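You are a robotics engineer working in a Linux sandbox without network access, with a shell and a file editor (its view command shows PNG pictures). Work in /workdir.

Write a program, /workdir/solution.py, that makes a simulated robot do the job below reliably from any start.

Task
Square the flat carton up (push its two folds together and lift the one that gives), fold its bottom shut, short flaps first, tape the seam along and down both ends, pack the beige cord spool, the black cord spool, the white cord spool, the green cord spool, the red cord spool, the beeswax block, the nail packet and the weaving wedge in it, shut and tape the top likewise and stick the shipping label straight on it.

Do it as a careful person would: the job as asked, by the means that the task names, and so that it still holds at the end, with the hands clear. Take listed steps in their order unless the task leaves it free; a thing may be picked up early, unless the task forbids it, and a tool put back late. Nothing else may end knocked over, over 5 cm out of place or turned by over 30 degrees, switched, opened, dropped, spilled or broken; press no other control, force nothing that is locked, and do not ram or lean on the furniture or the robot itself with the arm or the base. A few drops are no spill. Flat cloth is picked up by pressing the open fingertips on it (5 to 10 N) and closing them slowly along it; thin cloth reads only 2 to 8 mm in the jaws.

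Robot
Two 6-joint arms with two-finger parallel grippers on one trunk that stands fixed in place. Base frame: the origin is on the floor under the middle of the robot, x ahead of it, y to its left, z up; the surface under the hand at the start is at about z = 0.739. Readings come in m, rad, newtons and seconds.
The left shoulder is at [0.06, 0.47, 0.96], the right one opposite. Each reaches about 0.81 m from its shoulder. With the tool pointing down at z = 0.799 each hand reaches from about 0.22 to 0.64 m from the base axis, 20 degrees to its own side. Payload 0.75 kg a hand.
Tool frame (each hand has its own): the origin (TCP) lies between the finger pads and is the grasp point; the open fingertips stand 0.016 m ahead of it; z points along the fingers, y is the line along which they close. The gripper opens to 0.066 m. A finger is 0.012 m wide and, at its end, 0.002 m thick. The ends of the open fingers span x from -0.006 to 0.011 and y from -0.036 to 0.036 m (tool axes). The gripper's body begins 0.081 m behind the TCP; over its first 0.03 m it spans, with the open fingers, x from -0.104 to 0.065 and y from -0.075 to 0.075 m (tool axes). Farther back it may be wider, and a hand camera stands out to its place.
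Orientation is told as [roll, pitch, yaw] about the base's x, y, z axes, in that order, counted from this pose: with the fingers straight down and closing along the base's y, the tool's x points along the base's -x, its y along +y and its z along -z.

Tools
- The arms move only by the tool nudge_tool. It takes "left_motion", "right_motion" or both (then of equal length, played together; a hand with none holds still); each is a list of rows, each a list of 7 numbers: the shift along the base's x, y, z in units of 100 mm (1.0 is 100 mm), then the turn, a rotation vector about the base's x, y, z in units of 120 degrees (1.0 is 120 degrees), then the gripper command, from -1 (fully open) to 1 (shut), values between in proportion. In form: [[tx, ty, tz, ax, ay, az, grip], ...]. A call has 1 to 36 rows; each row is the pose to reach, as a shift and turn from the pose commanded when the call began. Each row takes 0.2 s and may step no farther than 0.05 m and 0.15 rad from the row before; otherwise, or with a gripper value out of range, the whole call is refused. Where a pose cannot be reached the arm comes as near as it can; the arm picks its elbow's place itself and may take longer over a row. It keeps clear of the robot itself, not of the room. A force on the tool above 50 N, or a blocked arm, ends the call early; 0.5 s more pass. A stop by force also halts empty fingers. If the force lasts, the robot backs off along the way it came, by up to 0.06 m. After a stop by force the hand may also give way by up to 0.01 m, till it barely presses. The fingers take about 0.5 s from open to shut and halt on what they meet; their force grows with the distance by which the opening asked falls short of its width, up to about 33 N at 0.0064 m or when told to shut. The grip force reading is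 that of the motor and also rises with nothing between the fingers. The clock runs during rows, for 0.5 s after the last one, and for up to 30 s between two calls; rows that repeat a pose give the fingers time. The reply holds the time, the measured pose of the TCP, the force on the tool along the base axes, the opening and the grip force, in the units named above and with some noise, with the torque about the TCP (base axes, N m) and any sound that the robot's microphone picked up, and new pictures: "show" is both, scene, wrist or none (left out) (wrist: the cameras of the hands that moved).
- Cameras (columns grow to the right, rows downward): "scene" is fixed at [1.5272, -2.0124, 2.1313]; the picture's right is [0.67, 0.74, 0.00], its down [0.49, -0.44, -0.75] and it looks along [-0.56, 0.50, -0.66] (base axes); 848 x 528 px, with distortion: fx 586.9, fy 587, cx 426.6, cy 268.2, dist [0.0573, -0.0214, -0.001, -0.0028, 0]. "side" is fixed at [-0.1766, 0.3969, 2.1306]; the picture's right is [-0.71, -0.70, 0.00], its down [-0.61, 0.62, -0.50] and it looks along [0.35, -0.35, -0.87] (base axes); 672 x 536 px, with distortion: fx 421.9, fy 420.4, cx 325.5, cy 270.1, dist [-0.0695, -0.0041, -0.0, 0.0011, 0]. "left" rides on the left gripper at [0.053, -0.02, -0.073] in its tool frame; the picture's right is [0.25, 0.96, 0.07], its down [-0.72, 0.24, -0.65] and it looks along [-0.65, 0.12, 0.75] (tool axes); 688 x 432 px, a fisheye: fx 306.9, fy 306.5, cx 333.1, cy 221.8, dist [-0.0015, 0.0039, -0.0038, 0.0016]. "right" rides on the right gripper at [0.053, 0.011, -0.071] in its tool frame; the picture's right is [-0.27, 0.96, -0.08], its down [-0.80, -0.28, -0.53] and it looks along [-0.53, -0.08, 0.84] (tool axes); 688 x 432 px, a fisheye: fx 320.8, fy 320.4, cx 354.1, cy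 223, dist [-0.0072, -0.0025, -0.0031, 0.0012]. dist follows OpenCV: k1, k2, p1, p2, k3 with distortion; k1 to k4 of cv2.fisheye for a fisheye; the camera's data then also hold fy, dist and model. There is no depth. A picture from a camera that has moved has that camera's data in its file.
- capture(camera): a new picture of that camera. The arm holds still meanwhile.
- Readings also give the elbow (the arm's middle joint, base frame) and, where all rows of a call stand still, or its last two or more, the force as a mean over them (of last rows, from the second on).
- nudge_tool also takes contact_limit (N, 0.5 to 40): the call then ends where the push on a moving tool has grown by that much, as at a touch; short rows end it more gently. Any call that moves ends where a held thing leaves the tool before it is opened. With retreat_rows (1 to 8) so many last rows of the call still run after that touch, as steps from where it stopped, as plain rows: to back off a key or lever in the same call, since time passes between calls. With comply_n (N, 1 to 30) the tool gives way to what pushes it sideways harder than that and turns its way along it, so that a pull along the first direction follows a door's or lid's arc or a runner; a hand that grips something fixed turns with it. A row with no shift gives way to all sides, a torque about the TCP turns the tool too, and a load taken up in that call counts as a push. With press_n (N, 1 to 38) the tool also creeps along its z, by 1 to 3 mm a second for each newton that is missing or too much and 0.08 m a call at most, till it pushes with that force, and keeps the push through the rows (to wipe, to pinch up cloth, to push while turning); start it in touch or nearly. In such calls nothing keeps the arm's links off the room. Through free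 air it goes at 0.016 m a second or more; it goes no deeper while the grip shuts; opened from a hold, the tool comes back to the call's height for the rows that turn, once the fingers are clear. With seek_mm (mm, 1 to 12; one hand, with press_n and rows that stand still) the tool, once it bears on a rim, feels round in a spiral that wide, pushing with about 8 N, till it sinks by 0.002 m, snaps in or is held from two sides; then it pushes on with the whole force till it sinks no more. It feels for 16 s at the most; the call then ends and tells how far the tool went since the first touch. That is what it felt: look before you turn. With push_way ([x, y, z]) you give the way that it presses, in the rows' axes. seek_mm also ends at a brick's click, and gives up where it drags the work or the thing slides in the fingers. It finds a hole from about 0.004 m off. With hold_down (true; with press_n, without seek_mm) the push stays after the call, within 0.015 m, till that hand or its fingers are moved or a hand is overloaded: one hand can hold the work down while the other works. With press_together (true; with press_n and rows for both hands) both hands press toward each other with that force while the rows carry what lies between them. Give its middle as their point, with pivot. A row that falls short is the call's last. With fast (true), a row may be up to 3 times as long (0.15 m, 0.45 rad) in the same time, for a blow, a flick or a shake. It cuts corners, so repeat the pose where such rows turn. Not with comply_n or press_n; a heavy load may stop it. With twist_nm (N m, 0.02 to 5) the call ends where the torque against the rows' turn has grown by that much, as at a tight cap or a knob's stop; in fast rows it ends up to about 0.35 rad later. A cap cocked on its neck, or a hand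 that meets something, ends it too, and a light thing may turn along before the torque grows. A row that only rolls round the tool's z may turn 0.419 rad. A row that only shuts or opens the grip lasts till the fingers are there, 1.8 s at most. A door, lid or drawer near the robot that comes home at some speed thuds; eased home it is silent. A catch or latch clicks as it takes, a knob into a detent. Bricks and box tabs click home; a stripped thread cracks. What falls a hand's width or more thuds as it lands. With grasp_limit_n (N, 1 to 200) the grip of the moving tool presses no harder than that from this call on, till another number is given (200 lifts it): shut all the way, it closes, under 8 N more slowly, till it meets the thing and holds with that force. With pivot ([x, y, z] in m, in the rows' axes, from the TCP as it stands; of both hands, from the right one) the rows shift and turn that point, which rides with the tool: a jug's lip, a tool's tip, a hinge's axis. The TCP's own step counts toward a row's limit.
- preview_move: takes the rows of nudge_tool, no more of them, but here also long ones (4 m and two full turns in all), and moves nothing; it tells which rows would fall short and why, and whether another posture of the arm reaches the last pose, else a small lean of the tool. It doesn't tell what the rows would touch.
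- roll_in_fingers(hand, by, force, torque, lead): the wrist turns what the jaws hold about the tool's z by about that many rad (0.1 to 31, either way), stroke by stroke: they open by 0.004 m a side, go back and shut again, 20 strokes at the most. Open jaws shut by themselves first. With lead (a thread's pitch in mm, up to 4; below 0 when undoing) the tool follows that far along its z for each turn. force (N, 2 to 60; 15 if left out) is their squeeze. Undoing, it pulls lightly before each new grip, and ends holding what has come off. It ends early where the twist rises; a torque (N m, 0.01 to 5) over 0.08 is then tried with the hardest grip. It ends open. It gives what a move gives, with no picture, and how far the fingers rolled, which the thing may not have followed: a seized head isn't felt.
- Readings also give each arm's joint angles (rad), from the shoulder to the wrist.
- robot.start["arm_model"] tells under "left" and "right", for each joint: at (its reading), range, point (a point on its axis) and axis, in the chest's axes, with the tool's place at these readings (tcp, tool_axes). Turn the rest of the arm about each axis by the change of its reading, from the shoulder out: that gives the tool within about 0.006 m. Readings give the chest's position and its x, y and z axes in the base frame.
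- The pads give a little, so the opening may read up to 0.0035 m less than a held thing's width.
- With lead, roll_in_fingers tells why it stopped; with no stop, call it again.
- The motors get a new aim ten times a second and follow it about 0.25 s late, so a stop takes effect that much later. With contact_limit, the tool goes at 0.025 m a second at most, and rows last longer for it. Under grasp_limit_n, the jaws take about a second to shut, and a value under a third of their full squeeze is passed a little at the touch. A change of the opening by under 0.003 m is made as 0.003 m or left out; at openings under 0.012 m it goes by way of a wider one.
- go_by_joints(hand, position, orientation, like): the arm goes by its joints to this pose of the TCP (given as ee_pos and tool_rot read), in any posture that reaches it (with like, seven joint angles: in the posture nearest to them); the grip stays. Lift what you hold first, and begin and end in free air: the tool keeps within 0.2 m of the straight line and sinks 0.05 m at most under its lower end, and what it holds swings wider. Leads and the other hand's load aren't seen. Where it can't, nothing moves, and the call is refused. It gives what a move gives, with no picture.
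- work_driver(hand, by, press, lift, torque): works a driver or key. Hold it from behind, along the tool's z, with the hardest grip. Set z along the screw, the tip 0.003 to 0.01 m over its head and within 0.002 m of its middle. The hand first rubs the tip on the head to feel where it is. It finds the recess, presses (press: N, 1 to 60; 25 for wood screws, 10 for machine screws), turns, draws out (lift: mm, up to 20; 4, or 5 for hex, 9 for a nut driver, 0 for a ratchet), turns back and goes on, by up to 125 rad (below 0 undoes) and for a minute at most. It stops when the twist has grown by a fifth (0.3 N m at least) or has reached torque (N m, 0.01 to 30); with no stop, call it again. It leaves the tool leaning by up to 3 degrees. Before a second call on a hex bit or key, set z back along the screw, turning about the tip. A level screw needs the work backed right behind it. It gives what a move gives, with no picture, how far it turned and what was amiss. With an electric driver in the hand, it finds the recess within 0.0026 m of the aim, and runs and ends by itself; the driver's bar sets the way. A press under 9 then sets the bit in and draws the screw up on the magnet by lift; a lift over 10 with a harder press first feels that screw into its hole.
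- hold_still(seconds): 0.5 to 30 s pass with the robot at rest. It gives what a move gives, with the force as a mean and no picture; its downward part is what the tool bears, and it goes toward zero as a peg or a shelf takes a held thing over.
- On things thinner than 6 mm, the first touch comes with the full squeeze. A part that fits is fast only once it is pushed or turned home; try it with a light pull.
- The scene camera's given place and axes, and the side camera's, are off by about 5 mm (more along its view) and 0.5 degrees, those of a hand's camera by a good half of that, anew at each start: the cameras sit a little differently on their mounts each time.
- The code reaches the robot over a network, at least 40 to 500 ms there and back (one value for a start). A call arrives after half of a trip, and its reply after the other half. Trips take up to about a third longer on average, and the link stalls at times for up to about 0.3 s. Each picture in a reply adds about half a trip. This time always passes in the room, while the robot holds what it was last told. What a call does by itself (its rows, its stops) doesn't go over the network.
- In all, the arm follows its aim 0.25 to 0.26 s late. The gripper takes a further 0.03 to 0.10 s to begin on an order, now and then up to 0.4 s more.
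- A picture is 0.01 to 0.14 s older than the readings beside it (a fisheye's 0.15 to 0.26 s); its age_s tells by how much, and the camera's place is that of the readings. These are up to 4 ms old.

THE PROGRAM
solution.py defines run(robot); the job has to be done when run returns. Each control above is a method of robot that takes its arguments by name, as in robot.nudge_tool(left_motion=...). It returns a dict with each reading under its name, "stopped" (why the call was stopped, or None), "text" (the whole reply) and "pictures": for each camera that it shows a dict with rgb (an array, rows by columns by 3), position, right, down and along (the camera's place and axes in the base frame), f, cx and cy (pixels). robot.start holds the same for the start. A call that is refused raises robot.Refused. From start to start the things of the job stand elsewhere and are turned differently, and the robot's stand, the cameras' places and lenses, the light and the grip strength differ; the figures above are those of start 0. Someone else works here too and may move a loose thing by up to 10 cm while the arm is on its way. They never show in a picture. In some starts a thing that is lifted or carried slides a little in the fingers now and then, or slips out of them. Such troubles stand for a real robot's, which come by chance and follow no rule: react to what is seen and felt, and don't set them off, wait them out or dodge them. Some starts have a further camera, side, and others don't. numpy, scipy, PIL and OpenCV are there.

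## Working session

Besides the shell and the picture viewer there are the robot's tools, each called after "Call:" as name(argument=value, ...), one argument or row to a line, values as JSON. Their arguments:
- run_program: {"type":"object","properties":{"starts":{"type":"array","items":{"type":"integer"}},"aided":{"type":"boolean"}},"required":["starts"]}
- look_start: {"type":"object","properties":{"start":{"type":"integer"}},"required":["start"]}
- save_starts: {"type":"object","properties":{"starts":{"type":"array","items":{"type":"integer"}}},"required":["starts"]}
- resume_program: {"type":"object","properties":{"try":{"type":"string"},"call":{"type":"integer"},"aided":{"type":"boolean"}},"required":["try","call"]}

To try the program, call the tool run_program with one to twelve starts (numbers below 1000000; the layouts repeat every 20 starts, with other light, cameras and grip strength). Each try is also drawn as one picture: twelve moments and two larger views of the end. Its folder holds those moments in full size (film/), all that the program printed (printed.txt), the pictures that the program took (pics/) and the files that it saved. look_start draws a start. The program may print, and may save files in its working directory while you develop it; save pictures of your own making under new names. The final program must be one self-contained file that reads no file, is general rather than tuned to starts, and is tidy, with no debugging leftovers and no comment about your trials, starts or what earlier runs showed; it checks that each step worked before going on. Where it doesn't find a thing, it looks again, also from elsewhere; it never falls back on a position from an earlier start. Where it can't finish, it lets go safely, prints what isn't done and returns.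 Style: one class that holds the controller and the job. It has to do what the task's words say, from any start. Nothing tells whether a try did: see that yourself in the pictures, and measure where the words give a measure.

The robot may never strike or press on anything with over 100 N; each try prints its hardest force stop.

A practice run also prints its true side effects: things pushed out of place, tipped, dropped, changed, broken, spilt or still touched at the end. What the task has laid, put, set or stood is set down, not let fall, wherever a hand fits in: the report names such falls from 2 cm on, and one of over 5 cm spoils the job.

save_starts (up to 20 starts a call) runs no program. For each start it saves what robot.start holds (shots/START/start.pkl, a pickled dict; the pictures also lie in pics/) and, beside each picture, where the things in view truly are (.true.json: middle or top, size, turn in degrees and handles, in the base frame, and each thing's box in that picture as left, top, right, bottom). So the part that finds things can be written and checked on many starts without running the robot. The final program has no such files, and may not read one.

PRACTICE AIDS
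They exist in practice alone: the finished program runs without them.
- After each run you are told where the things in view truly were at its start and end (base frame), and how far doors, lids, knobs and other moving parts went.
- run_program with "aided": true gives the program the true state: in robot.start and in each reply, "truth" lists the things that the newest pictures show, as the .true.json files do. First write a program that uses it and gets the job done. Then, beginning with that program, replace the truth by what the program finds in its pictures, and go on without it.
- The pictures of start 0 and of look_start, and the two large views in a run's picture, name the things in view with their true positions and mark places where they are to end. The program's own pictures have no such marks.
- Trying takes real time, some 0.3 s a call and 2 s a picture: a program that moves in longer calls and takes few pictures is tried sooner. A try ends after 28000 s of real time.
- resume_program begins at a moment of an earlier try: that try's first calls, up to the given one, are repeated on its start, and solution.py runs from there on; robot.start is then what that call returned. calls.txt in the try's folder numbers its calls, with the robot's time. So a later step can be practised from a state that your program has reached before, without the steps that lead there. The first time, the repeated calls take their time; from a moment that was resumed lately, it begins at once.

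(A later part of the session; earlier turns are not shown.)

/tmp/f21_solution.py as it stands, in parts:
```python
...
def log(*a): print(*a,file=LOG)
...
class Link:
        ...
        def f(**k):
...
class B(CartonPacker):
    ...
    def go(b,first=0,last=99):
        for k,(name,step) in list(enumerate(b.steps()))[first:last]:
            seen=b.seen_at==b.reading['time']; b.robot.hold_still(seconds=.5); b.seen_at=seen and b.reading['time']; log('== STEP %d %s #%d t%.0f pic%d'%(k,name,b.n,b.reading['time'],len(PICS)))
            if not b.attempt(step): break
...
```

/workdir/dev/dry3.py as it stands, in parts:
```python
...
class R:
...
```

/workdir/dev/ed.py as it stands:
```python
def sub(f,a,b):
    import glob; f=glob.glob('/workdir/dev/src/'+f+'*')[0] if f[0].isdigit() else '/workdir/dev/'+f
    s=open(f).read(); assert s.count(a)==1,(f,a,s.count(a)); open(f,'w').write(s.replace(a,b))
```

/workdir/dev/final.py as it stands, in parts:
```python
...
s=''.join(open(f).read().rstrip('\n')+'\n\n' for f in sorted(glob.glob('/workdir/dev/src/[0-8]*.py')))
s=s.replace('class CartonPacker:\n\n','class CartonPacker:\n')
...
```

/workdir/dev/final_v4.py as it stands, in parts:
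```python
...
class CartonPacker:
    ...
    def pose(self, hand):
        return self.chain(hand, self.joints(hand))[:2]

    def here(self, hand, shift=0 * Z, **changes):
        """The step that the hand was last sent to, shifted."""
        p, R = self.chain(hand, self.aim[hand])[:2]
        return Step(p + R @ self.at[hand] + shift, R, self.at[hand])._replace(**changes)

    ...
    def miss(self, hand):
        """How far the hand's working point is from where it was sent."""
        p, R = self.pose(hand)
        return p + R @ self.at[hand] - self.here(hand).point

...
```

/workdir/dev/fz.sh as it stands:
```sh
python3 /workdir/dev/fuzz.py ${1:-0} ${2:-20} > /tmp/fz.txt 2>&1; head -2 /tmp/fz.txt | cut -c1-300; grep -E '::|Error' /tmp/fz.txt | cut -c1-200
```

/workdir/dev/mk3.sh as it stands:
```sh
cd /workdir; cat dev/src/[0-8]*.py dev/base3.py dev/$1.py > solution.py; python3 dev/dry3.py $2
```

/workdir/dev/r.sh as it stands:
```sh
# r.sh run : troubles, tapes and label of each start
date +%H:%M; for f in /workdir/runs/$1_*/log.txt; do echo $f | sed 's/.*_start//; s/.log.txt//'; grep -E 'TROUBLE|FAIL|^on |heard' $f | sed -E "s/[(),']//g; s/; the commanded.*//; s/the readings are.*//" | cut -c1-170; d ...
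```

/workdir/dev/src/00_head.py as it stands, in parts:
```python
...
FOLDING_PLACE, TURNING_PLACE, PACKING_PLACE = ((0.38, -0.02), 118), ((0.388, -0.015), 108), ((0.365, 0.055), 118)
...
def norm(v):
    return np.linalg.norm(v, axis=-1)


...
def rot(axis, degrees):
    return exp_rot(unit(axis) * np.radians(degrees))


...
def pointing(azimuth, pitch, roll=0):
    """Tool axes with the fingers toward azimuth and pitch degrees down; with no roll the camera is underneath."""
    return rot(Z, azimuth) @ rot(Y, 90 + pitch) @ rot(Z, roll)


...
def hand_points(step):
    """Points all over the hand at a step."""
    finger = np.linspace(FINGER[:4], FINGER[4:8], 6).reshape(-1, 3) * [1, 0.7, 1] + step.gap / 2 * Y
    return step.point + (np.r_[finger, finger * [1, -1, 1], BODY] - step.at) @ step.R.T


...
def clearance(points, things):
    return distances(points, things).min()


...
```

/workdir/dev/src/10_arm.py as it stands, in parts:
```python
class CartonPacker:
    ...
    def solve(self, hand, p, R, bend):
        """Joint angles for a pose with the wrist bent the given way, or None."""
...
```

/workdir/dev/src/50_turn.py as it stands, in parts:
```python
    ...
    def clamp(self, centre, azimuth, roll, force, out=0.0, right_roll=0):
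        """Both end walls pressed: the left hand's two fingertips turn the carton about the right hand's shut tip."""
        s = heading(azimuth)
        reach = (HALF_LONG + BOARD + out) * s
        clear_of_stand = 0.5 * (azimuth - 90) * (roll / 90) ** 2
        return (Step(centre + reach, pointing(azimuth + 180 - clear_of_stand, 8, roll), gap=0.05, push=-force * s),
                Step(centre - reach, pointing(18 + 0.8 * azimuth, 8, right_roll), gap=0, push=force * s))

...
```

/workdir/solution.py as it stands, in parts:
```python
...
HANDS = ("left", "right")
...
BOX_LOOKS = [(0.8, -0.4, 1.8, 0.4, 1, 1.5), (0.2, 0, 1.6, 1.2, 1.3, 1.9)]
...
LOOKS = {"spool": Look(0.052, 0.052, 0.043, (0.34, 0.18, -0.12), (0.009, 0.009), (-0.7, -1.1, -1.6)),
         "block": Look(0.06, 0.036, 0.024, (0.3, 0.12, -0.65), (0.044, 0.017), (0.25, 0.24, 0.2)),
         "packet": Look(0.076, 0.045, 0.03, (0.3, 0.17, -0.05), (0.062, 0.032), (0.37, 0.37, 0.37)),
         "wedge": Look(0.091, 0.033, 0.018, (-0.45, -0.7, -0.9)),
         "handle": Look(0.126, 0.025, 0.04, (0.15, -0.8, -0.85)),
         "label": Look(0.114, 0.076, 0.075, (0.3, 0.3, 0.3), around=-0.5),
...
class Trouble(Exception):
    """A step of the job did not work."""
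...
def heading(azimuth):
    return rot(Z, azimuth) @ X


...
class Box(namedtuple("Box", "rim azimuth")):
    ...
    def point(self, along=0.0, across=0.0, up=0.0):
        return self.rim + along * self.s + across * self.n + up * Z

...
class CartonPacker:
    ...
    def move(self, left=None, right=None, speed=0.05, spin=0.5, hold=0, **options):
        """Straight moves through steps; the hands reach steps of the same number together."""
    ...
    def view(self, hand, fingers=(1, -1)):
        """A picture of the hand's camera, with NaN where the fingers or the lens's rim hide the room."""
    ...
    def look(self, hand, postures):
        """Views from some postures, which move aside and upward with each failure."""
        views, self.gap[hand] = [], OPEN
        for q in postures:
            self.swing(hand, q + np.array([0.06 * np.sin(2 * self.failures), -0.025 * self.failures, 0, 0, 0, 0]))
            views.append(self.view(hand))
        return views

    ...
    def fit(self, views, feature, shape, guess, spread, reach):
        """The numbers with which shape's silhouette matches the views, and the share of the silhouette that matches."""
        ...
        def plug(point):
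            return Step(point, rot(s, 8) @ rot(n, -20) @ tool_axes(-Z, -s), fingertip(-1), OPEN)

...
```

```bash
cd /workdir; sed -n '956p;1109p;1269p' /tmp/f21_solution.py | cut -c1-150; grep -B12 -A7 "TROUBLE #341" runs/100_start118/log.txt | cut -c1-210; echo; grep -B9 -A14 "TROUBLE #147" runs/100_start117/log.txt | cut -c1-170
```

```text
            self.move(left=leave, speed=0.06); self.dbg()
        self.move(right=rise[3:], speed=0.08, spin=0.35)
        self.move(left=[step._replace(point=step.point + 0.7 * (seen.foot - good.foot)) for step in grasp[1:]]); self.dbg()
tape [82.0, 78.0, 77.0, 78.0, 79.0, 81.0, 81.0, 81.0, 80.0, 80.0, 81.0, 84.0, 92.0, 87.0, 64.0, 66.0]
== STEP 4 turn the carton over #295 t854 pic61
MARG turn_over 1027 l xz:body:1
clamp 0.25296184846841957
box [0.389, -0.018, 107.77, 90.383, 3.653, 2.969, 0.228, 2.01] 0.89
#316 L708 l [1 0 0] r [0 0 0] 90 [0.39, -0.015, 0.739] -73.0 bT=1 lT=1 rW=89
box [0.367, 0.055, 118.997, 89.776, 1.471, 0.575, 1.703, 3.004] 0.85
#333 L708 l [-1  1  1] r [ 1  0 -1] 90 [0.367, 0.057, 0.739] -61.0 bT=1 lT=1 lW=89
== STEP 5 pack the beige cord spool #334 t990 pic69
grasp (0, 0, -32, 26.0)
beige cord spool [0.33  0.398 0.733] 0 0.81 [0.002 0.    0.   ] 0.68 [0.328, 0.402, 0.753] -60.0
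   TEXT #341: stopped in row 6 (left hand): the force on the tool passed its limit at 74 N (the readings are from after the stop); the commanded pose is now the measured one
TROUBLE #341 [('pack', 1350), ('pick', 1307), ('seize', 1269)] Trouble('stopped in row 6 (left hand): the force on the tool passed its limit at 74 N (the readings are from after the stop); the commanded pose is
box [0.368, 0.055, 118.536, 90.472, 2.551, -0.425, 2.908, 3.714] 0.78
#364 L708 l [-1  0 -1] r [ 0 -1 -1] 90 [0.367, 0.057, 0.739] -61.0 bT=1 lT=1 lW=89
grasp (0, 0, -32, 26.0)
beige cord spool [0.338 0.392 0.733] 0 0.82 [0.004 0.004 0.   ] 0.68 [0.338, 0.396, 0.753] -57.0
#390 L1269 l [ 2 -1  1] r [-2 -1  3] 90 [0.367, 0.057, 0.739] -61.0 lT=1 lW=89
width 0.053
#396 L1359 l [ 3  0 -2] r [-2 -1  3] 90 [0.367, 0.057, 0.739] -61.0 bW=91 rW=89

box [0.385, -0.021, 119.552, 88.467, -0.461, 0.434, 0.048, 1.366] 0.88
#130 L708 l [0 0 0] r [ 0 -1  0] 90 [0.383, -0.019, 0.911] -61.0 rW=88
== STEP 2 fold the bottom #131 t445 pic32
#136 L926 l [ 0  3 -2] r [ 9 -8  3] 90 [0.385, -0.017, 0.911] -60.0 lB=42 rB=33 rW=88
#137 L927 l [-2  4 -1] r [11 -7  3] 90 [0.392, -0.023, 0.912] -63.0 bW=92 lB=106 rB=97 rW=88
box [0.396, -0.029, 117.331, 87.861, 74.499, -0.04, 89.864, 1.637] 0.72
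#144 L708 l [-2  1  0] r [-1  1  2] 90 [0.392, -0.026, 0.912] -63.0 bW=92 lB=106 rB=95
#146 L954 l [2 3 0] r [0 2 2] 90 [0.395, -0.023, 0.911] -63.0 bW=92 fB=41 lB=105 rB=95
   TEXT #147: stopped in row 14 (left hand): the arm was blocked (hand on something outside); the commanded pose is now the measured one
TROUBLE #147 [('fold', 898), ('fold_long_flaps', 956), ('move', 450)] Trouble('stopped in row 14 (left hand): the arm was blocked (hand on something outside); the command
box [0.399, 0.009, 120.246, 83.953, 88.565, 91.012, 90.088, 86.268] 0.25
#170 L708 l [0 1 0] r [-2 -1 -1] 90 [0.355, 0.089, 0.911] -62.0 bW=92 fB=17 lB=92 rB=75
TROUBLE #170 [('fold', 897), ('bring', 978), ('find_box', 710)] Trouble('the carton is not to be seen')
box [0.423, -0.12, 98.043, 91.545, -2.99, 13.82, 0.454, 2.189] 0.2
#193 L708 l [0 1 0] r [0 0 0] 90 [0.355, 0.089, 0.911] -62.0 bW=92 fB=17 lB=92 rB=75
TROUBLE #193 [('fold', 897), ('bring', 978), ('find_box', 710)] Trouble('the carton is not to be seen')
box [0.357, 0.086, 118.786, 87.329, 85.494, 18.157, 85.702, 1.884] 0.89
#216 L708 l [1 2 0] r [-1  0 -1] 90 [0.355, 0.089, 0.911] -62.0 bW=92 fB=17 lB=92 rB=75
box [0.382, -0.017, 118.703, 87.609, 88.314, 15.114, 69.894, 1.306] 0.88
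#233 L708 l [0 0 1] r [1 0 0] 90 [0.379, -0.014, 0.911] -62.0 fB=17 lB=92 rB=75 rW=88
#238 L926 l [ 0  1 -3] r [-5  6 -4] 90 [0.379, -0.014, 0.911] -62.0 fB=17 lB=92 rB=75 rW=88
#239 L927 l [-1  0  0] r [2 0 1] 90 [0.381, -0.013, 0.911] -62.0 bW=92 fB=17 lB=98 rB=99 rW=88
box [0.383, -0.017, 118.616, 88.23, 74.709, 15.845, 89.304, 1.723] 0.7
#246 L708 l [-2 -2  1] r [ 0 -2 -1] 90 [0.379, -0.014, 0.911] -62.0 bW=92 fB=17 lB=98 rB=98
```

```bash
cd /workdir && cat > dev/st.py <<'EOF'
# st.py run a b : readings and truth after the calls a..b of an aided run
import sys,pickle,types,numpy as np
np.set_printoptions(precision=3,suppress=True,linewidth=220)
m=types.ModuleType('cp'); exec(open('/workdir/dev/final_v4.py').read(),m.__dict__); sys.modules['cp']=m
def load(run): return pickle.load(open(f'/workdir/runs/{run}/state.pkl','rb'))
if __name__=='__main__':
    S=load(sys.argv[1])
    for n in range(int(sys.argv[2]),int(sys.argv[3])+1):
        d=S[n]; r=d['reading']; T=d['T']; i=T.get('inside',{}); b=m.CartonPacker.__new__(m.CartonPacker); b.__dict__.update(d); M=np.array([b.box.s,b.box.n,m.Z]); I=lambda v:(v*1000).round().astype(int)
        print(n,*[x for h in sys.argv[4:] for x in(I(M@(b.here(h).point-b.box.rim)),I(M@b.miss(h)),(M@r[h+'_wrist_force']).round())],T.get('flat carton',{}).get('tilt'),i.get('top'),i.get('yaw'),*['%s=%.0f'%(k[0]+k.split()[1][0].upper(),t['now']) for k,t in T.items() if 'now' in t and 'flap' in k and abs(t['now'])>.5])
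EOF
python3 dev/st.py 100_start117 145 156 left right | cut -c1-190
python3 - <<'EOF'
import sys,re,glob; sys.path.insert(0,'/workdir/dev')
from st import *
out=[]
for run in sorted(glob.glob('/workdir/runs/100*')+glob.glob('/workdir/runs/096*')):
    S=load(run.split('/')[-1]); L=open(run+'/log.txt').read()
    for n in map(int,re.findall(r'#(\d+) L\d+ .*\nwidth',L)):
        a,c=S[n-2]['reading'],S[n]['reading']; b=m.CartonPacker.__new__(m.CartonPacker); b.__dict__.update(S[n]); R=b.pose('left')[1]
        out.append([c['left_wrist_force'][2],c['left_wrist_force'][2]-a['left_wrist_force'][2],b.miss('left')[2]*1000,np.array(c['left_ft_torque'])@np.cross(R[:,1],m.Z)])
out=np.array(out); print(len(out),out.mean(0),out.std(0),out.min(0),out.max(0))
S=load('100_start118'); c=S[341]['reading']; print(c['left_wrist_force'],c['left_ft_torque'],c['left_ee_pos'],c['left_tool_rot'])
EOF
```

```text
145 [ 28  -2 -32] [ 2 -1  0] [ 8. -0.  4.] [-75 -89 126] [-1  0  4] [ 3.  5. -1.] 90 [0.392, -0.026, 0.912] -63.0 lB=106 rB=95
146 [ 28  -2 -32] [2 3 0] [ 8. -1.  2.] [-75 -30  67] [2 1 2] [-0. -5.  6.] 90 [0.395, -0.023, 0.911] -63.0 fB=41 lB=105 rB=95
147 [ 83  21 125] [ -21   -8 -113] [-1.  0.  3.] [-75 -30  67] [1 5 6] [-2. -3. -0.] 89 [0.391, 0.011, 0.946] -61.0 fB=28 rB=81 lB=105
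148 [62 14 12] [-3  0  8] [-7.  2.  0.] [-74 -25  73] [4 5 7] [-0. -1. -3.] 89 [0.39, 0.013, 0.945] -61.0 rB=75 fB=18 lB=99
149 [59 14 20] [0 0 0] [ 0. -0. -2.] [-74 -25  73] [4 5 7] [-0. -2. -2.] 89 [0.39, 0.014, 0.945] -61.0 rB=75 fB=18 lB=98
150 [59 14 20] [0 0 0] [ 0. -1. -2.] [-70 -21  80] [0 0 1] [-0. -4.  1.] 89 [0.39, 0.014, 0.945] -61.0 rB=75 fB=18 lB=98
151 [59 14 20] [0 0 0] [ 1. -0. -0.] [-70 -21  80] [0 0 1] [-0. -4.  1.] 89 [0.39, 0.014, 0.945] -61.0 rB=75 fB=18 lB=98
152 [ 69  19 109] [ 1  1 -3] [12. -3. -5.] [-70 -21  80] [0 0 0] [-1. -3.  2.] 90 [0.355, 0.089, 0.911] -62.0 rB=75 fB=17 lB=92
153 [422 196 127] [ 1 -1  4] [-3.  4.  2.] [-70 -21  80] [0 0 0] [-1. -4.  2.] 90 [0.355, 0.089, 0.911] -62.0 rB=75 fB=17
154 [422 196 127] [1 0 3] [-2.  4.  3.] [-70 -21  80] [0 0 0] [-2. -5.  1.] 90 [0.355, 0.089, 0.911] -62.0 rB=75 fB=17
155 [422 196 127] [1 0 3] [-3.  4.  2.] [-70 -21  80] [2 0 0] [-0. -6.  0.] 90 [0.355, 0.089, 0.911] -62.0 rB=75 fB=17
156 [422 196 127] [1 0 3] [-2.  4.  2.] [-92 -52 142] [-2  0  1] [0. 7. 0.] 90 [0.355, 0.089, 0.911] -62.0 rB=75 fB=17
79 [ 2.504  0.337 -1.038 -0.032] [1.353 1.644 1.411 0.096] [ 1.1   -2.    -5.029 -0.266] [10.7    9.     1.763  0.22 ]
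[1.6, -0.4, 1.6] [-0.29, 0.14, 0.04] [0.3368, 0.3957, 0.7923] [-0.009, -0.588, -1.014]
```

```bash
cd /workdir && python3 - <<'EOF'
import sys; sys.path.insert(0,'/workdir/dev')
from ed import sub
sub('40','''        leave = [plug(box.point(*place)) for place in ((0.024, 0.008, -0.005), (0.032, 0.012, 0.055), (0.07, 0.03, 0.125))]
''','''        leave = [plug(box.point(*place))._replace(gap=0.05) for place in ((0.018, 0.008, -0.005), (0.028, 0.012, 0.055), (0.07, 0.03, 0.125))]
''')
sub('70','''    def seize(self, name, grasp):
''','''    def straddle(self, good, step):
        """Lower the open jaws round a good little by little; where a fingertip lands on it, the hand moves over to that side."""
        touch = max(good.foot[2] + LOOKS[good.kind].height - step.point[2], 0) + 0.005
        for _ in range(4):
            self.move(left=step._replace(point=step.point + 0.045 * Z))
            for share in (1, 0.8, 0.6, 0.35):
                self.move(left=step._replace(point=step.point + share * touch * Z))
                if self.reading["left_wrist_force"][2] > 10:
                    break
            else:
                return self.move(left=step)
            side = step.R[:, 1] * [1, 1, 0]; log('LANDED', share, self.reading["left_wrist_force"], np.cross(side, Z) @ self.reading["left_ft_torque"])
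            step = step._replace(point=step.point + 0.005 * np.sign(np.cross(side, Z) @ self.reading["left_ft_torque"]) * side)
        raise Trouble(f"the jaws do not fit round the {good.kind}")

    def seize(self, name, grasp):
''')
sub('70','''        self.move(left=[step._replace(point=step.point + 0.7 * (seen.foot - good.foot)) for step in grasp[1:]]); self.dbg()
''','''        self.straddle(good, grasp[2]._replace(point=grasp[2].point + 0.7 * (seen.foot - good.foot))); self.dbg()
''')
sub('20','''    def find_box(self, hands=HANDS):
        """Find the standing carton, and how far its upper long flaps are folded."""
        views = [view for hand in hands for view in self.look(hand, BOX_LOOKS)]
        guess, spread = [*self.box.rim[:2], self.box.azimuth, 90], [0.05, 0.05, 15, 8] + [15] * 4
        found, match = max((self.fit(views, warmth, self.standing_carton, guess + 2 * flaps, spread, reach)
                            for flaps in ([0, 0], [75, 0], [86, 46], [90, 90]) for reach in (25, 70)), key=lambda choice: choice[1]); log(''','''    def fit_box(self, views):
        """The standing carton's numbers and match, sought where it last stood and, failing that, all round there."""
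        spread, fits = [0.05, 0.05, 15, 8] + [15] * 4, []
        for shift in (0 * Z, *(0.09 * heading(azimuth) for azimuth in range(0, 360, 60))):
            guess = [*(self.box.rim + shift)[:2], self.box.azimuth, 90]
            fits += [self.fit(views, warmth, self.standing_carton, guess + 2 * flaps, spread, reach)
                     for flaps in ([0, 0], [75, 0], [86, 46], [90, 90]) for reach in (25, 70)]
            if max(match for _, match in fits) > 0.6:
                break
        return max(fits, key=lambda choice: choice[1])

    def find_box(self, hands=HANDS):
        """Find the standing carton, and how far its upper long flaps are folded."""
        views = [view for hand in hands for view in self.look(hand, BOX_LOOKS)]
        found, match = self.fit_box(views); log(''')
EOF
cat > dev/f22.py <<'EOF'
def _str(s,good,step):
    sg=(-1)**len(s.packed); d=(.008 if good.kind=='spool' else .011)*sg*(s.failures==0); log('INJ',good.kind,d)
    return CartonPacker.straddle(s,good,step._replace(point=step.point+d*step.R[:,1]*[1,1,0]))
B.straddle=_str
def exp(b):
    if not b.dry: b.go()
EOF
grep -h '^box' runs/09[26]*/log.txt runs/100*/log.txt | awk '{print $NF}' | sort -n | head -12 | tr '\n' ' '
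python3 dev/final.py; cp solution.py /tmp/v5.py; cp dev/final_v4.py solution.py
python3 - <<'EOF'
import sys,pickle,types,time,numpy as np
m=types.ModuleType('cp'); exec(open('/tmp/v5.py').read(),m.__dict__); sys.modules['cp']=m
S=pickle.load(open('/workdir/runs/100_start117/state.pkl','rb')); P=pickle.load(open('/workdir/runs/100_start117/log.pkl','rb'))[0]
for n in (170,193):
    b=m.CartonPacker.__new__(m.CartonPacker); b.__dict__.update(S[n]); t=b.reading['time']; views=[]
    for c,r,o in [p for p in P if p[1]['time']<=t][-4:]:
        b.robot=types.SimpleNamespace(hold_still=lambda **k:r,capture=lambda **k:o); views.append(b.view(c))
    t=time.time(); f,ma=b.fit_box(views); print(f.round(3).tolist(),round(ma,2),round(time.time()-t))
EOF
sh dev/mk3.sh f22 0 | tail -2; cp solution.py /tmp/f22_solution.py; sh dev/fz.sh; cp dev/final_v4.py solution.py
```

```text
0.2 0.25 0.61 0.62 0.64 0.67 0.67 0.68 0.69 0.69 0.7 0.7 unused [] [] lines 1509 longest 150 semicolons 0
[0.357, 0.086, 118.897, 87.324, 77.858, 17.26, 75.198, 1.323] 0.9 3
[0.356, 0.086, 118.565, 87.768, 85.882, 18.992, 86.318, 1.244] 0.91 3
dry END 0
```

```bash
cd /workdir && cp /tmp/f22_solution.py solution.py
```

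```text
(no output)
```

Call:
run_program(
  starts=[117,118,116,106],
  aided=true,
)

```text
start 117: the program ran to its end; ended at 2024 s after 749 calls; force stops 0; side effects: none; picture: runs/101_start117/film.png
truly, at the start (base frame, m): flat carton middle [0.448, 0.102, 0.732], turned -88.0 degrees; beige cord spool middle [0.343, 0.376, 0.753], turned -72.0 degrees; flat carton inside top [0.404, 0.101, 0.819], turned -88.0 degrees; black cord spool middle [0.349, 0.31, 0.753], turned -29.0 degrees; white cord spool middle [0.423, 0.391, 0.753], turned -26.0 degrees; green cord spool middle [0.437, 0.324, 0.753], turned 62.0 degrees; red cord spool middle [0.499, 0.412, 0.753], turned 132.0 degrees; beeswax block middle [0.507, 0.332, 0.742], turned -86.0 degrees; nail packet middle [0.62, 0.389, 0.744], turned -92.0 degrees; weaving wedge middle [0.61, 0.283, 0.74], turned -77.0 degrees; shipping label middle [0.61, -0.278, 0.805], turned -88.0 degrees; flat carton back bottom flap middle [0.36, -0.071, 0.742], turned to 0.0 degrees (shut 90.0, open 0.0); flat carton front bottom flap middle [0.354, 0.099, 0.732], turned to 0.0 degrees (shut 90.0, open 0.0); flat carton left bottom flap middle [0.357, 0.134, 0.739], turned to 0.0 degrees (shut 90.0, open 0.0); flat carton back wall middle [0.453, -0.068, 0.742], turned to 178.0 degrees (shut 90.0, open 0.0); flat carton left wall middle [0.447, 0.137, 0.739], turned to 2.0 degrees (shut 90.0, open 0.0)
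truly, at the end (base frame, m): beige cord spool middle [0.383, -0.11, 0.76], turned -89.0 degrees; flat carton inside top [0.391, -0.018, 0.738], turned -71.0 degrees; black cord spool middle [0.464, -0.078, 0.76], turned -82.0 degrees; white cord spool middle [0.325, 0.042, 0.76], turned 136.0 degrees; green cord spool middle [0.402, 0.081, 0.76], turned 7.0 degrees; red cord spool middle [0.441, 0.012, 0.758], turned 104.0 degrees; beeswax block middle [0.414, -0.054, 0.749], turned -73.0 degrees; nail packet middle [0.355, -0.03, 0.75], turned -71.0 degrees; weaving wedge middle [0.36, -0.043, 0.773], turned -70.0 degrees; shipping label middle [0.352, -0.033, 0.835], turned 20.0 degrees; flat carton back top flap middle [0.35, -0.034, 0.833], turned to 90.2 degrees (shut 90.0, open 0.0); flat carton left top flap middle [0.365, 0.056, 0.829], turned to 89.9 degrees (shut 90.0, open 0.0); flat carton right top flap middle [0.417, -0.093, 0.829], turned to 89.9 degrees (shut 90.0, open 0.0); flat carton left wall middle [0.351, 0.096, 0.783], turned to 89.7 degrees (shut 90.0, open 0.0); flat carton back wall middle [0.31, -0.048, 0.783], turned to 90.3 degrees (shut 90.0, open 0.0); flat carton front top flap middle [0.432, -0.004, 0.833], turned to 90.1 degrees (shut 90.0, open 0.0)
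truly, parts that move: flat carton back bottom flap turns from 90 (shut) to 0 (open) degrees: 0 at the start, 0 to 90.3 on the way, 90 at the end; flat carton front bottom flap turns from 90 (shut) to 0 (open) degrees: 0 at the start, 0 to 90.3 on the way, 90 at the end; flat carton left bottom flap turns from 90 (shut) to 0 (open) degrees: 0 at the start, 0 to 100.7 on the way, 89.7 at the end; flat carton back wall turns from 90 (shut) to 0 (open) degrees: 178 at the start, 45 to 178 on the way, 90.3 at the end; flat carton left wall turns from 90 (shut) to 0 (open) degrees: 2 at the start, 2 to 135 on the way, 89.7 at the end; flat carton right bottom flap turns from 90 (shut) to 0 (open) degrees: -0 at the start, -0 to 98.7 on the way, 89.7 at the end; flat carton back top flap turns from 90 (shut) to 0 (open) degrees: 0 at the start, 0 to 90.3 on the way, 90.2 at the end; flat carton front top flap turns from 90 (shut) to 0 (open) degrees: 0 at the start, -0.4 to 90.3 on the way, 90.1 at the end

start 118: the program ran to its end; ended at 1847 s after 755 calls; force stops 0; side effects: none; picture: runs/101_start118/film.png
truly, at the start (base frame, m): flat carton middle [0.432, 0.081, 0.733], turned -92.0 degrees; beige cord spool middle [0.328, 0.402, 0.753], turned -60.0 degrees; flat carton inside top [0.388, 0.083, 0.82], turned -92.0 degrees; black cord spool middle [0.336, 0.299, 0.753], turned -45.0 degrees; white cord spool middle [0.418, 0.398, 0.753], turned -22.0 degrees; green cord spool middle [0.422, 0.289, 0.753], turned 73.0 degrees; red cord spool middle [0.511, 0.417, 0.753], turned 92.0 degrees; beeswax block middle [0.492, 0.315, 0.743], turned -77.0 degrees; nail packet middle [0.59, 0.45, 0.747], turned -105.0 degrees; weaving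 wedge middle [0.571, 0.282, 0.741], turned -97.0 degrees; shipping label middle [0.567, -0.31, 0.806], turned -92.0 degrees; flat carton back bottom flap middle [0.332, -0.085, 0.743], turned to 0.0 degrees (shut 90.0, open 0.0); flat carton front bottom flap middle [0.338, 0.084, 0.733], turned to 0.0 degrees (shut 90.0, open 0.0); flat carton left bottom flap middle [0.344, 0.119, 0.74], turned to 0.0 degrees (shut 90.0, open 0.0); flat carton back wall middle [0.426, -0.089, 0.743], turned to 178.0 degrees (shut 90.0, open 0.0); flat carton left wall middle [0.434, 0.116, 0.74], turned to 2.0 degrees (shut 90.0, open 0.0)
truly, at the end (base frame, m): beige cord spool middle [0.38, -0.104, 0.761], turned -79.0 degrees; flat carton inside top [0.39, -0.015, 0.739], turned -70.0 degrees; black cord spool middle [0.463, -0.07, 0.761], turned -53.0 degrees; white cord spool middle [0.322, 0.053, 0.761], turned -78.0 degrees; green cord spool middle [0.406, 0.081, 0.761], turned 5.0 degrees; red cord spool middle [0.433, 0.019, 0.759], turned 15.0 degrees; beeswax block middle [0.409, -0.046, 0.75], turned -70.0 degrees; nail packet middle [0.347, -0.026, 0.753], turned 109.0 degrees; weaving wedge middle [0.355, -0.033, 0.786], turned -69.0 degrees; shipping label middle [0.354, -0.036, 0.836], turned 21.0 degrees; flat carton left top flap middle [0.364, 0.058, 0.831], turned to 89.9 degrees (shut 90.0, open 0.0); flat carton back top flap middle [0.351, -0.033, 0.834], turned to 90.2 degrees (shut 90.0, open 0.0); flat carton right top flap middle [0.418, -0.09, 0.831], turned to 89.9 degrees (shut 90.0, open 0.0); flat carton left wall middle [0.348, 0.098, 0.784], turned to 88.8 degrees (shut 90.0, open 0.0); flat carton back wall middle [0.31, -0.048, 0.784], turned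 to 91.2 degrees (shut 90.0, open 0.0); flat carton front top flap middle [0.431, 0.001, 0.834], turned to 90.1 degrees (shut 90.0, open 0.0)
truly, parts that move: flat carton back bottom flap turns from 90 (shut) to 0 (open) degrees: 0 at the start, 0 to 90.3 on the way, 90 at the end; flat carton front bottom flap turns from 90 (shut) to 0 (open) degrees: 0 at the start, 0 to 90.3 on the way, 90 at the end; flat carton left bottom flap turns from 90 (shut) to 0 (open) degrees: 0 at the start, 0 to 99.3 on the way, 89.7 at the end; flat carton back wall turns from 90 (shut) to 0 (open) degrees: 178 at the start, 45 to 178 on the way, 91.2 at the end; flat carton left wall turns from 90 (shut) to 0 (open) degrees: 2 at the start, 2 to 135 on the way, 88.8 at the end; flat carton right bottom flap turns from 90 (shut) to 0 (open) degrees: -0 at the start, -0 to 96.7 on the way, 89.7 at the end; flat carton back top flap turns from 90 (shut) to 0 (open) degrees: 0 at the start, 0 to 90.3 on the way, 90.2 at the end; flat carton front top flap turns from 90 (shut) to 0 (open) degrees: 0 at the start, -1.4 to 90.3 on the way, 90.1 at the end

start 116: the program ran to its end; ended at 1852 s after 795 calls; force stops 0; side effects: none; picture: runs/101_start116/film.png
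truly, at the start (base frame, m): flat carton middle [0.428, 0.13, 0.743], turned -89.0 degrees; beige cord spool middle [0.402, 0.362, 0.763], turned -68.0 degrees; flat carton inside top [0.384, 0.13, 0.83], turned -89.0 degrees; black cord spool middle [0.381, 0.452, 0.763], turned -74.0 degrees; white cord spool middle [0.485, 0.451, 0.763], turned 26.0 degrees; green cord spool middle [0.312, 0.339, 0.763], turned 65.0 degrees; red cord spool middle [0.303, 0.406, 0.763], turned 117.0 degrees; beeswax block middle [0.482, 0.353, 0.753], turned -62.0 degrees; nail packet middle [0.548, 0.437, 0.756], turned -113.0 degrees; weaving wedge middle [0.6, 0.286, 0.751], turned -59.0 degrees; shipping label middle [0.583, -0.253, 0.816], turned -89.0 degrees; flat carton back bottom flap middle [0.337, -0.041, 0.753], turned to 0.0 degrees (shut 90.0, open 0.0); flat carton front bottom flap middle [0.334, 0.129, 0.743], turned to 0.0 degrees (shut 90.0, open 0.0); flat carton left bottom flap middle [0.338, 0.164, 0.75], turned to 0.0 degrees (shut 90.0, open 0.0); flat carton back wall middle [0.43, -0.04, 0.753], turned to 178.0 degrees (shut 90.0, open 0.0); flat carton left wall middle [0.428, 0.165, 0.75], turned to 2.0 degrees (shut 90.0, open 0.0)
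truly, at the end (base frame, m): beige cord spool middle [0.37, -0.111, 0.77], turned -150.0 degrees; flat carton inside top [0.386, -0.02, 0.749], turned -69.0 degrees; white cord spool middle [0.317, 0.054, 0.77], turned -26.0 degrees; green cord spool middle [0.396, 0.081, 0.77], turned 93.0 degrees; beeswax block middle [0.407, -0.044, 0.76], turned -74.0 degrees; nail packet middle [0.344, -0.032, 0.761], turned 111.0 degrees; weaving wedge middle [0.351, -0.041, 0.784], turned -69.0 degrees; shipping label middle [0.351, -0.039, 0.846], turned 21.0 degrees; flat carton back top flap middle [0.345, -0.036, 0.844], turned to 90.2 degrees (shut 90.0, open 0.0); flat carton left top flap middle [0.358, 0.053, 0.841], turned to 89.9 degrees (shut 90.0, open 0.0); flat carton right top flap middle [0.414, -0.094, 0.841], turned to 89.9 degrees (shut 90.0, open 0.0); flat carton left wall middle [0.342, 0.094, 0.794], turned to 89.7 degrees (shut 90.0, open 0.0); flat carton back wall middle [0.305, -0.051, 0.794], turned to 90.3 degrees (shut 90.0, open 0.0); flat carton front top flap middle [0.426, -0.005, 0.844], turned to 90.1 degrees (shut 90.0, open 0.0); flat carton right wall middle [0.429, -0.134, 0.794], turned to 89.7 degrees (shut 90.0, open 0.0)
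truly, parts that move: flat carton back bottom flap turns from 90 (shut) to 0 (open) degrees: 0 at the start, 0 to 90.3 on the way, 90 at the end; flat carton front bottom flap turns from 90 (shut) to 0 (open) degrees: 0 at the start, 0 to 90.3 on the way, 90 at the end; flat carton left bottom flap turns from 90 (shut) to 0 (open) degrees: 0 at the start, 0 to 107.7 on the way, 89.7 at the end; flat carton back wall turns from 90 (shut) to 0 (open) degrees: 178 at the start, 45 to 178 on the way, 90.3 at the end; flat carton left wall turns from 90 (shut) to 0 (open) degrees: 2 at the start, 2 to 135 on the way, 89.7 at the end; flat carton right bottom flap turns from 90 (shut) to 0 (open) degrees: -0 at the start, -0 to 91.5 on the way, 89.7 at the end; flat carton back top flap turns from 90 (shut) to 0 (open) degrees: 0 at the start, 0 to 90.3 on the way, 90.2 at the end; flat carton front top flap turns from 90 (shut) to 0 (open) degrees: 0 at the start, 0 to 90.3 on the way, 90.1 at the end

start 106: the program ran to its end; ended at 2184 s after 837 calls; force stops 1, the hardest at 50 N; side effects: none; picture: runs/101_start106/film.png
truly, at the start (base frame, m): flat carton middle [0.43, 0.1, 0.745], turned -98.0 degrees; beige cord spool middle [0.445, 0.257, 0.766], turned -73.0 degrees; flat carton inside top [0.386, 0.106, 0.832], turned -98.0 degrees; black cord spool middle [0.634, 0.379, 0.766], turned -57.0 degrees; white cord spool middle [0.326, 0.384, 0.766], turned -23.0 degrees; green cord spool middle [0.354, 0.302, 0.766], turned 70.0 degrees; red cord spool middle [0.39, 0.479, 0.766], turned 118.0 degrees; beeswax block middle [0.536, 0.261, 0.755], turned -103.0 degrees; nail packet middle [0.502, 0.405, 0.759], turned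 -1.0 degrees; weaving wedge middle [0.615, 0.241, 0.754], turned -91.0 degrees; shipping label middle [0.483, -0.301, 0.818], turned -101.0 degrees; flat carton back bottom flap middle [0.314, -0.056, 0.755], turned to 0.0 degrees (shut 90.0, open 0.0); flat carton back wall middle [0.407, -0.068, 0.755], turned to 178.0 degrees (shut 90.0, open 0.0); flat carton right bottom flap middle [0.314, -0.091, 0.748], turned to -0.0 degrees (shut 90.0, open 0.0); flat carton front bottom flap middle [0.337, 0.113, 0.745], turned to 0.0 degrees (shut 90.0, open 0.0); flat carton back top flap middle [0.5, -0.081, 0.755], turned to 0.0 degrees (shut 90.0, open 0.0)
truly, at the end (base frame, m): beige cord spool middle [0.379, -0.12, 0.773], turned -89.0 degrees; flat carton inside top [0.389, -0.025, 0.751], turned -70.0 degrees; black cord spool middle [0.464, -0.086, 0.773], turned -112.0 degrees; white cord spool middle [0.321, 0.042, 0.773], turned -109.0 degrees; green cord spool middle [0.403, 0.071, 0.773], turned 6.0 degrees; red cord spool middle [0.431, 0.01, 0.771], turned 41.0 degrees; beeswax block middle [0.409, -0.062, 0.762], turned 107.0 degrees; nail packet middle [0.351, -0.04, 0.764], turned -75.0 degrees; weaving wedge middle [0.349, -0.053, 0.79], turned -72.0 degrees; shipping label middle [0.355, -0.043, 0.848], turned 19.0 degrees; flat carton back top flap middle [0.35, -0.045, 0.846], turned to 90.2 degrees (shut 90.0, open 0.0); flat carton left top flap middle [0.365, 0.047, 0.843], turned to 89.9 degrees (shut 90.0, open 0.0); flat carton right top flap middle [0.415, -0.102, 0.843], turned to 89.9 degrees (shut 90.0, open 0.0); flat carton left wall middle [0.349, 0.087, 0.796], turned to 87.9 degrees (shut 90.0, open 0.0); flat carton back wall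 middle [0.309, -0.059, 0.796], turned to 92.1 degrees (shut 90.0, open 0.0); flat carton front top flap middle [0.43, -0.01, 0.846], turned to 90.1 degrees (shut 90.0, open 0.0)
truly, parts that move: flat carton back bottom flap turns from 90 (shut) to 0 (open) degrees: 0 at the start, -0.8 to 90.3 on the way, 90 at the end; flat carton back wall turns from 90 (shut) to 0 (open) degrees: 178 at the start, 45 to 178 on the way, 92.1 at the end; flat carton right bottom flap turns from 90 (shut) to 0 (open) degrees: -0 at the start, -0 to 97.2 on the way, 89.7 at the end; flat carton front bottom flap turns from 90 (shut) to 0 (open) degrees: 0 at the start, 0 to 90.3 on the way, 90 at the end; flat carton back top flap turns from 90 (shut) to 0 (open) degrees: 0 at the start, 0 to 90.3 on the way, 90.2 at the end; flat carton left bottom flap turns from 90 (shut) to 0 (open) degrees: 0 at the start, 0 to 102.9 on the way, 89.7 at the end; flat carton left wall turns from 90 (shut) to 0 (open) degrees: 2 at the start, 2 to 135 on the way, 87.9 at the end; flat carton front top flap turns from 90 (shut) to 0 (open) degrees: 0 at the start, -1.5 to 90.3 on the way, 90.1 at the end
```

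```bash
cd /workdir && cp dev/final_v4.py solution.py; R=$(ls runs | tail -1 | cut -c1-3); echo $R; sh dev/r.sh $R; for f in runs/${R}_*/log.txt; do grep -E "^INJ|^LANDED" $f | sed -E 's/INJ (.).* /| \1 /; s/LANDED ([0-9.]+) \[.*, (.*)\] (.{1,5}).*/(\1 \2N \3)/' | tr '\n' ' '; echo; done
```

```text
101
15:56
106
TROUBLE #313 [turn_over 1040 both 498 move 450] Troublestopped in row 6 right hand: the force on the tool passed its limit at 50 N 
TROUBLE #498 [pack 1374 pick 1331 seize 1291] Troublethe beeswax block is not where it was
on [ 0.005 -0.008 -0.002 -0.375] 0.9019607843137255
116
TROUBLE #477 [pack 1374 pick 1331 seize 1291] Troublethe nail packet is not where it was
on [ 0.008 -0.015 -0.001 -0.162] 0.9056603773584906
117
on [ 0.001 -0.006 -0.002 -0.248] 0.9056603773584906
118
on [ 0.002 -0.009 -0.001  0.235] 0.9038461538461539
106:True 106:True 116:True 116:True 117:True 117:True 118:True 118:True 
| s 0.008 (1 13.4N -0.60) | s -0.008 (0.8 13.7N 0.44) | s 0.008 | s -0.008 (1 15.4N 0.509) | s 0.008 (1 13.0N -0.4) | b -0.0 | p 0.011 | w -0.011 (1 10.9N 0.030) (0.8 12.3N 0.050) 
| s 0.008 | s -0.008 (1 22.3N 0.745) | s 0.008 | s -0.008 | s 0.008 | b -0.011 (0.8 12.0N 0.351) | p 0.0 | w -0.011 (1 10.6N 0.188) 
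| s 0.008 (1 21.8N -0.76) | s -0.008 (1 18.0N 0.53) | s 0.008 | s -0.008 | s 0.008 (1 14.3N -0.50) | b -0.011 (0.8 11.7N 0.091) | p 0.011 | w -0.011 (1 11.6N 0.146) 
| s 0.008 (1 24.7N -0.89) (1 29.5N -0.97) | s -0.008 (1 13.4N 0.578) | s 0.008 (1 16.0N -0.48) | s -0.008 (1 16.2N 0.553) | s 0.008 (1 15.0N -0.43) | b -0.011 | p 0.011 (0.8 11.5N -0.22) | w -0.011 (1 10.8N 0.008) 
```

```bash
cd /workdir; sed -n '1040p' /tmp/f22_solution.py; python3 dev/st.py 101_start106 309 316 left right | cut -c1-170; n=$(grep -oE "STEP 4 .* #[0-9]+" runs/101_start117/log.txt | grep -oE "[0-9]+$"); python3 dev/st.py 101_start117 $((n+4)) $((n+8)) left right | cut -c1-170
```

```text
        self.both(after, speed=0.08)
309 [149   0 -85] [-2  2  1] [ 3. -1.  4.] [-149    0  -85] [-3  5 19] [ -3. -17.  29.] 90 [0.388, -0.018, 0.924] -71.0 rB=90
310 [124   0 -85] [-4  3  1] [10. -2.  3.] [-124    0  -85] [-11  10  17] [-11.  -3.  15.] 90 [0.391, -0.027, 0.924] -71.0 rB=90
311 [124   0  -5] [-1 -1  0] [14. -4.  3.] [-124    0   -5] [-10   2  -6] [-12.   5.  -5.] 148 [0.448, -0.008, 0.892] -72.0 lT=7 rB=90
312 [ 125    4 -100] [ 2 13  3] [12. -0.  4.] [-122   -5 -100] [-8  8  3] [-8. -5.  3.] 93 [0.406, -0.024, 0.767] -71.0 lT=8 rB=90
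313 [164   0 182] [ -29    4 -195] [ 3. -2.  3.] [-164    0  182] [  30    2 -195] [ 0. -4.  2.] 90 [0.393, -0.012, 0.751] -71.0 lT=2 lB=90
314 [134   4 -13] [-5  3  2] [ 1. -1. -5.] [-134    2  -12] [0 4 5] [ 0. -0. -3.] 90 [0.395, -0.014, 0.751] -71.0 lT=2 lB=90
315 [130   7 -11] [-1  1  0] [ 2. -1. -4.] [-134    2  -12] [0 4 5] [ 0. -0. -5.] 90 [0.396, -0.016, 0.751] -71.0 lT=2 lB=90
316 [130   7 -11] [-2  0  0] [ 2. -1. -5.] [-134    5   -7] [0 1 1] [ 0.  0. -2.] 90 [0.396, -0.016, 0.751] -71.0 lT=2 lB=90
299 [164   0  95] [ 0 -2  2] [-3.  3. -1.] [-164    0   95] [ 0  0 -1] [ 1. -7.  1.] 90 [0.39, -0.014, 0.911] -71.0 rB=90 lB=90 bB=90
300 [149   0 -85] [-1  0  1] [ 2. -2.  3.] [-149    0  -85] [-1  1 -1] [ 0. -6.  3.] 90 [0.39, -0.014, 0.911] -71.0 rB=90
301 [124   0 -85] [0 7 0] [14. -2.  4.] [-124    0  -85] [-9  3 -3] [-11.   3.  -0.] 90 [0.396, -0.018, 0.911] -71.0 rB=90
302 [124   0  -5] [-1 -3  0] [12. -4.  3.] [-124    0   -5] [-7  1 -6] [-10.   6.  -5.] 141 None None lT=7 rB=90 lB=90
303 [ 125    2 -100] [-2  5  3] [10. -1.  5.] [-122   -7 -100] [-8  4 -4] [-8. -6.  3.] 90 [0.391, -0.019, 0.739] -73.0 lT=8 rB=90
```

```bash
cd /workdir && cat > dev/knock.py <<'EOF'
# knock.py limit runs... : calls after which a hand feels much more than it is told to push
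import sys,re,glob; sys.path.insert(0,'/workdir/dev')
from st import *
for run in sorted(x for g in sys.argv[2:] for x in glob.glob('/workdir/runs/'+g)):
    S=load(run.split('/')[-1]); steps=[(int(n),k) for k,n in re.findall(r'== STEP (\d+) .* #(\d+)',open(run+'/log.txt').read())]; out={}
    for n,d in S.items():
        for h in m.HANDS:
            e=np.linalg.norm(np.array(d['reading'][h+'_wrist_force']))-1.3*np.linalg.norm(d['push'][h])
            if e>float(sys.argv[1]): n0,k=max(s for s in steps if s[0]<=n); out.setdefault('s'+k+h[0],[]).append((round(e),n-n0))
    print(run.split('/')[-1],*['%s:%dN@+%d(x%d)'%(k,*max(v),len(v)) for k,v in out.items()])
EOF
python3 dev/knock.py 17 '089*' '092*' '096*' '100*' '101*'
python3 - <<'EOF'
import sys,re,glob; sys.path.insert(0,'/workdir/dev')
from st import *
for run in ('101_start106','101_start117','101_start118','096_start47','101_start116'):
    d=load(run)[300]; b=m.CartonPacker.__new__(m.CartonPacker); b.__dict__.update(d); goal=np.array([*m.TURNING_PLACE[0],b.table+.087])
    def room(yaw):
        st=[b.clamp(goal,108,0,0,out)[1] for out in(0,.025)]
        return round(1000*min(m.clearance(m.hand_points(s._replace(R=m.rot(m.Z,yaw)@s.R)),b.tools) for s in st))
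    print(run,[room(y) for y in range(0,-41,-10)])
EOF
```

```text
089_start44 s1r:20N@+17(x1)
089_start48 s1l:18N@+4(x1) s15r:18N@+16(x1)
089_start52 s0r:17N@+13(x3) s1l:23N@+5(x1)
089_start67 s1r:19N@+17(x1) s15r:19N@+16(x1)
092_start100 s1r:22N@+5(x1) s15r:20N@+13(x1)
092_start49 s11l:21N@+12(x2)
092_start50 s0l:17N@+47(x1) s1r:21N@+4(x1) s15r:17N@+13(x1)
092_start67 s15r:17N@+13(x1)
096_start106 s0l:17N@+50(x1) s4r:33N@+5(x1) s15r:19N@+13(x1)
096_start108
096_start44 s1l:21N@+17(x1) s1r:19N@+17(x1) s11l:22N@+11(x1) s15r:17N@+13(x1)
096_start46 s4r:32N@+5(x1)
096_start47 s0r:17N@+13(x2) s1l:25N@+17(x1) s12l:24N@+5(x1)
100_start112 s1l:19N@+5(x1) s15r:18N@+13(x1)
100_start113 s1l:21N@+5(x1) s1r:24N@+5(x1) s11l:19N@+11(x1) s15r:21N@+13(x1)
100_start117 s0l:17N@+50(x1) s1l:24N@+4(x1) s1r:23N@+4(x1) s15r:20N@+13(x1)
100_start118
101_start106 s0l:17N@+50(x1) s4r:34N@+5(x1) s15r:18N@+13(x1)
101_start116 s1l:27N@+4(x1) s6l:24N@+6(x1)
101_start117 s0r:17N@+10(x2) s1l:24N@+4(x1) s1r:20N@+4(x1) s5l:23N@+8(x1) s6l:19N@+6(x1) s15r:20N@+13(x1)
101_start118 s5l:32N@+10(x2)
101_start106 [0, -11, 2, -4, 7]
101_start117 [15, 36, 36, 31, 38]
101_start118 [11, 11, 14, 32, 47]
096_start47 [19, 13, 11, 29, 49]
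101_start116 [7, 15, 28, 28, 28]
```

```bash
cd /workdir && python3 - <<'EOF'
import sys,re,glob; sys.path.insert(0,'/workdir/dev')
from st import *
from itertools import combinations
for run in ('101_start106','101_start118','101_start116'):
    d=load(run)[300]; b=m.CartonPacker.__new__(m.CartonPacker); b.__dict__.update(d); goal=np.array([*m.TURNING_PLACE[0],b.table+.087])
    def room(yaw,pitch):
        st=[b.clamp(goal,108,0,0,out)[1]._replace(R=m.pointing(104.4+yaw,pitch)) for out in(0,.02)]
        P=[m.hand_points(s) for s in st]; P=np.concatenate([np.linspace(p[:,None],p[None],6).reshape(-1,3) for p in P])
        q=b.solve('right',st[0].point-st[0].R@m.TIP,st[0].R,1)
        return '%3d/%2d/%s'%(1000*m.clearance(P,b.tools),1000*((st[0].point-m.hand_points(st[0])[48:])@m.heading(108)).min(),'--' if q is None else '%.1f,%.1f'%(q[4],q[5]))
    print(run,b.tools[2].foot[:2],b.tools[2].azimuth)
    for p in(8,20,30,40): print('  ',p,*[room(y,p) for y in (0,-15,-25,-35)])
EOF
```

```text
101_start106 [ 0.514 -0.301] -10
   8 -14/84/1.4,-2.5 -20/61/1.3,-2.7 -12/42/1.2,-2.8  -9/23/1.2,-2.9
   20 -10/65/1.3,-2.4 -11/49/1.1,-2.6  -9/31/1.0,-2.7  -1/13/0.9,-2.8
   30  -3/40/1.1,-2.3  -3/30/0.9,-2.4  -3/20/0.8,-2.5   6/ 3/0.7,-2.6
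   40  13/14/1.0,-2.1  13/ 5/0.8,-2.1  13/ 0/0.6,-2.2  13/-8/0.5,-2.3
101_start118 [ 0.592 -0.314] -5
   8   8/84/1.4,-2.5   8/61/1.3,-2.7  24/42/1.3,-2.8  42/23/1.2,-3.0
   20  17/65/1.3,-2.4  18/49/1.1,-2.6  26/31/1.0,-2.7  42/13/1.0,-2.8
   30  21/40/1.1,-2.3  24/30/0.9,-2.4  34/20/0.8,-2.5  43/ 3/0.7,-2.6
   40  23/14/1.0,-2.1  32/ 5/0.8,-2.2  41/ 0/0.6,-2.2  49/-8/0.5,-2.3
101_start116 [ 0.616 -0.26 ] 0
   8   6/84/1.4,-2.5  26/61/1.3,-2.7  26/42/1.3,-2.8  25/23/1.2,-2.9
   20  15/65/1.3,-2.4  26/49/1.1,-2.6  33/31/1.0,-2.7  34/13/0.9,-2.8
   30  24/40/1.1,-2.3  34/30/0.9,-2.4  41/20/0.8,-2.5  43/ 3/0.7,-2.6
   40  32/14/1.0,-2.1  42/ 5/0.8,-2.1  48/ 0/0.6,-2.2  52/-8/0.5,-2.3
```

```bash
cd /workdir && python3 - <<'EOF'
import sys; sys.path.insert(0,'/workdir/dev')
from ed import sub
sub('50','out=0.0, right_roll=0):','out=0.0, right_pitch=36, right_roll=0):')
sub('50','pointing(18 + 0.8 * azimuth, 8, right_roll)','pointing(18 + 0.8 * azimuth, right_pitch, right_roll)')
sub('30','90 - roll, force, out, 90)','90 - roll, force, out, 8, 90)')
EOF
cat > dev/f23.py <<'EOF'
def exp(b):
    if not b.dry: b.go(0,5)
EOF
sh dev/mk3.sh f23 0 | tail -2; cp solution.py /tmp/f23_solution.py; sh dev/fz.sh; cp dev/final_v4.py solution.py
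```

```text
dry END 0
```

```bash
cd /workdir && cp /tmp/f23_solution.py solution.py
```

```text
(no output)
```

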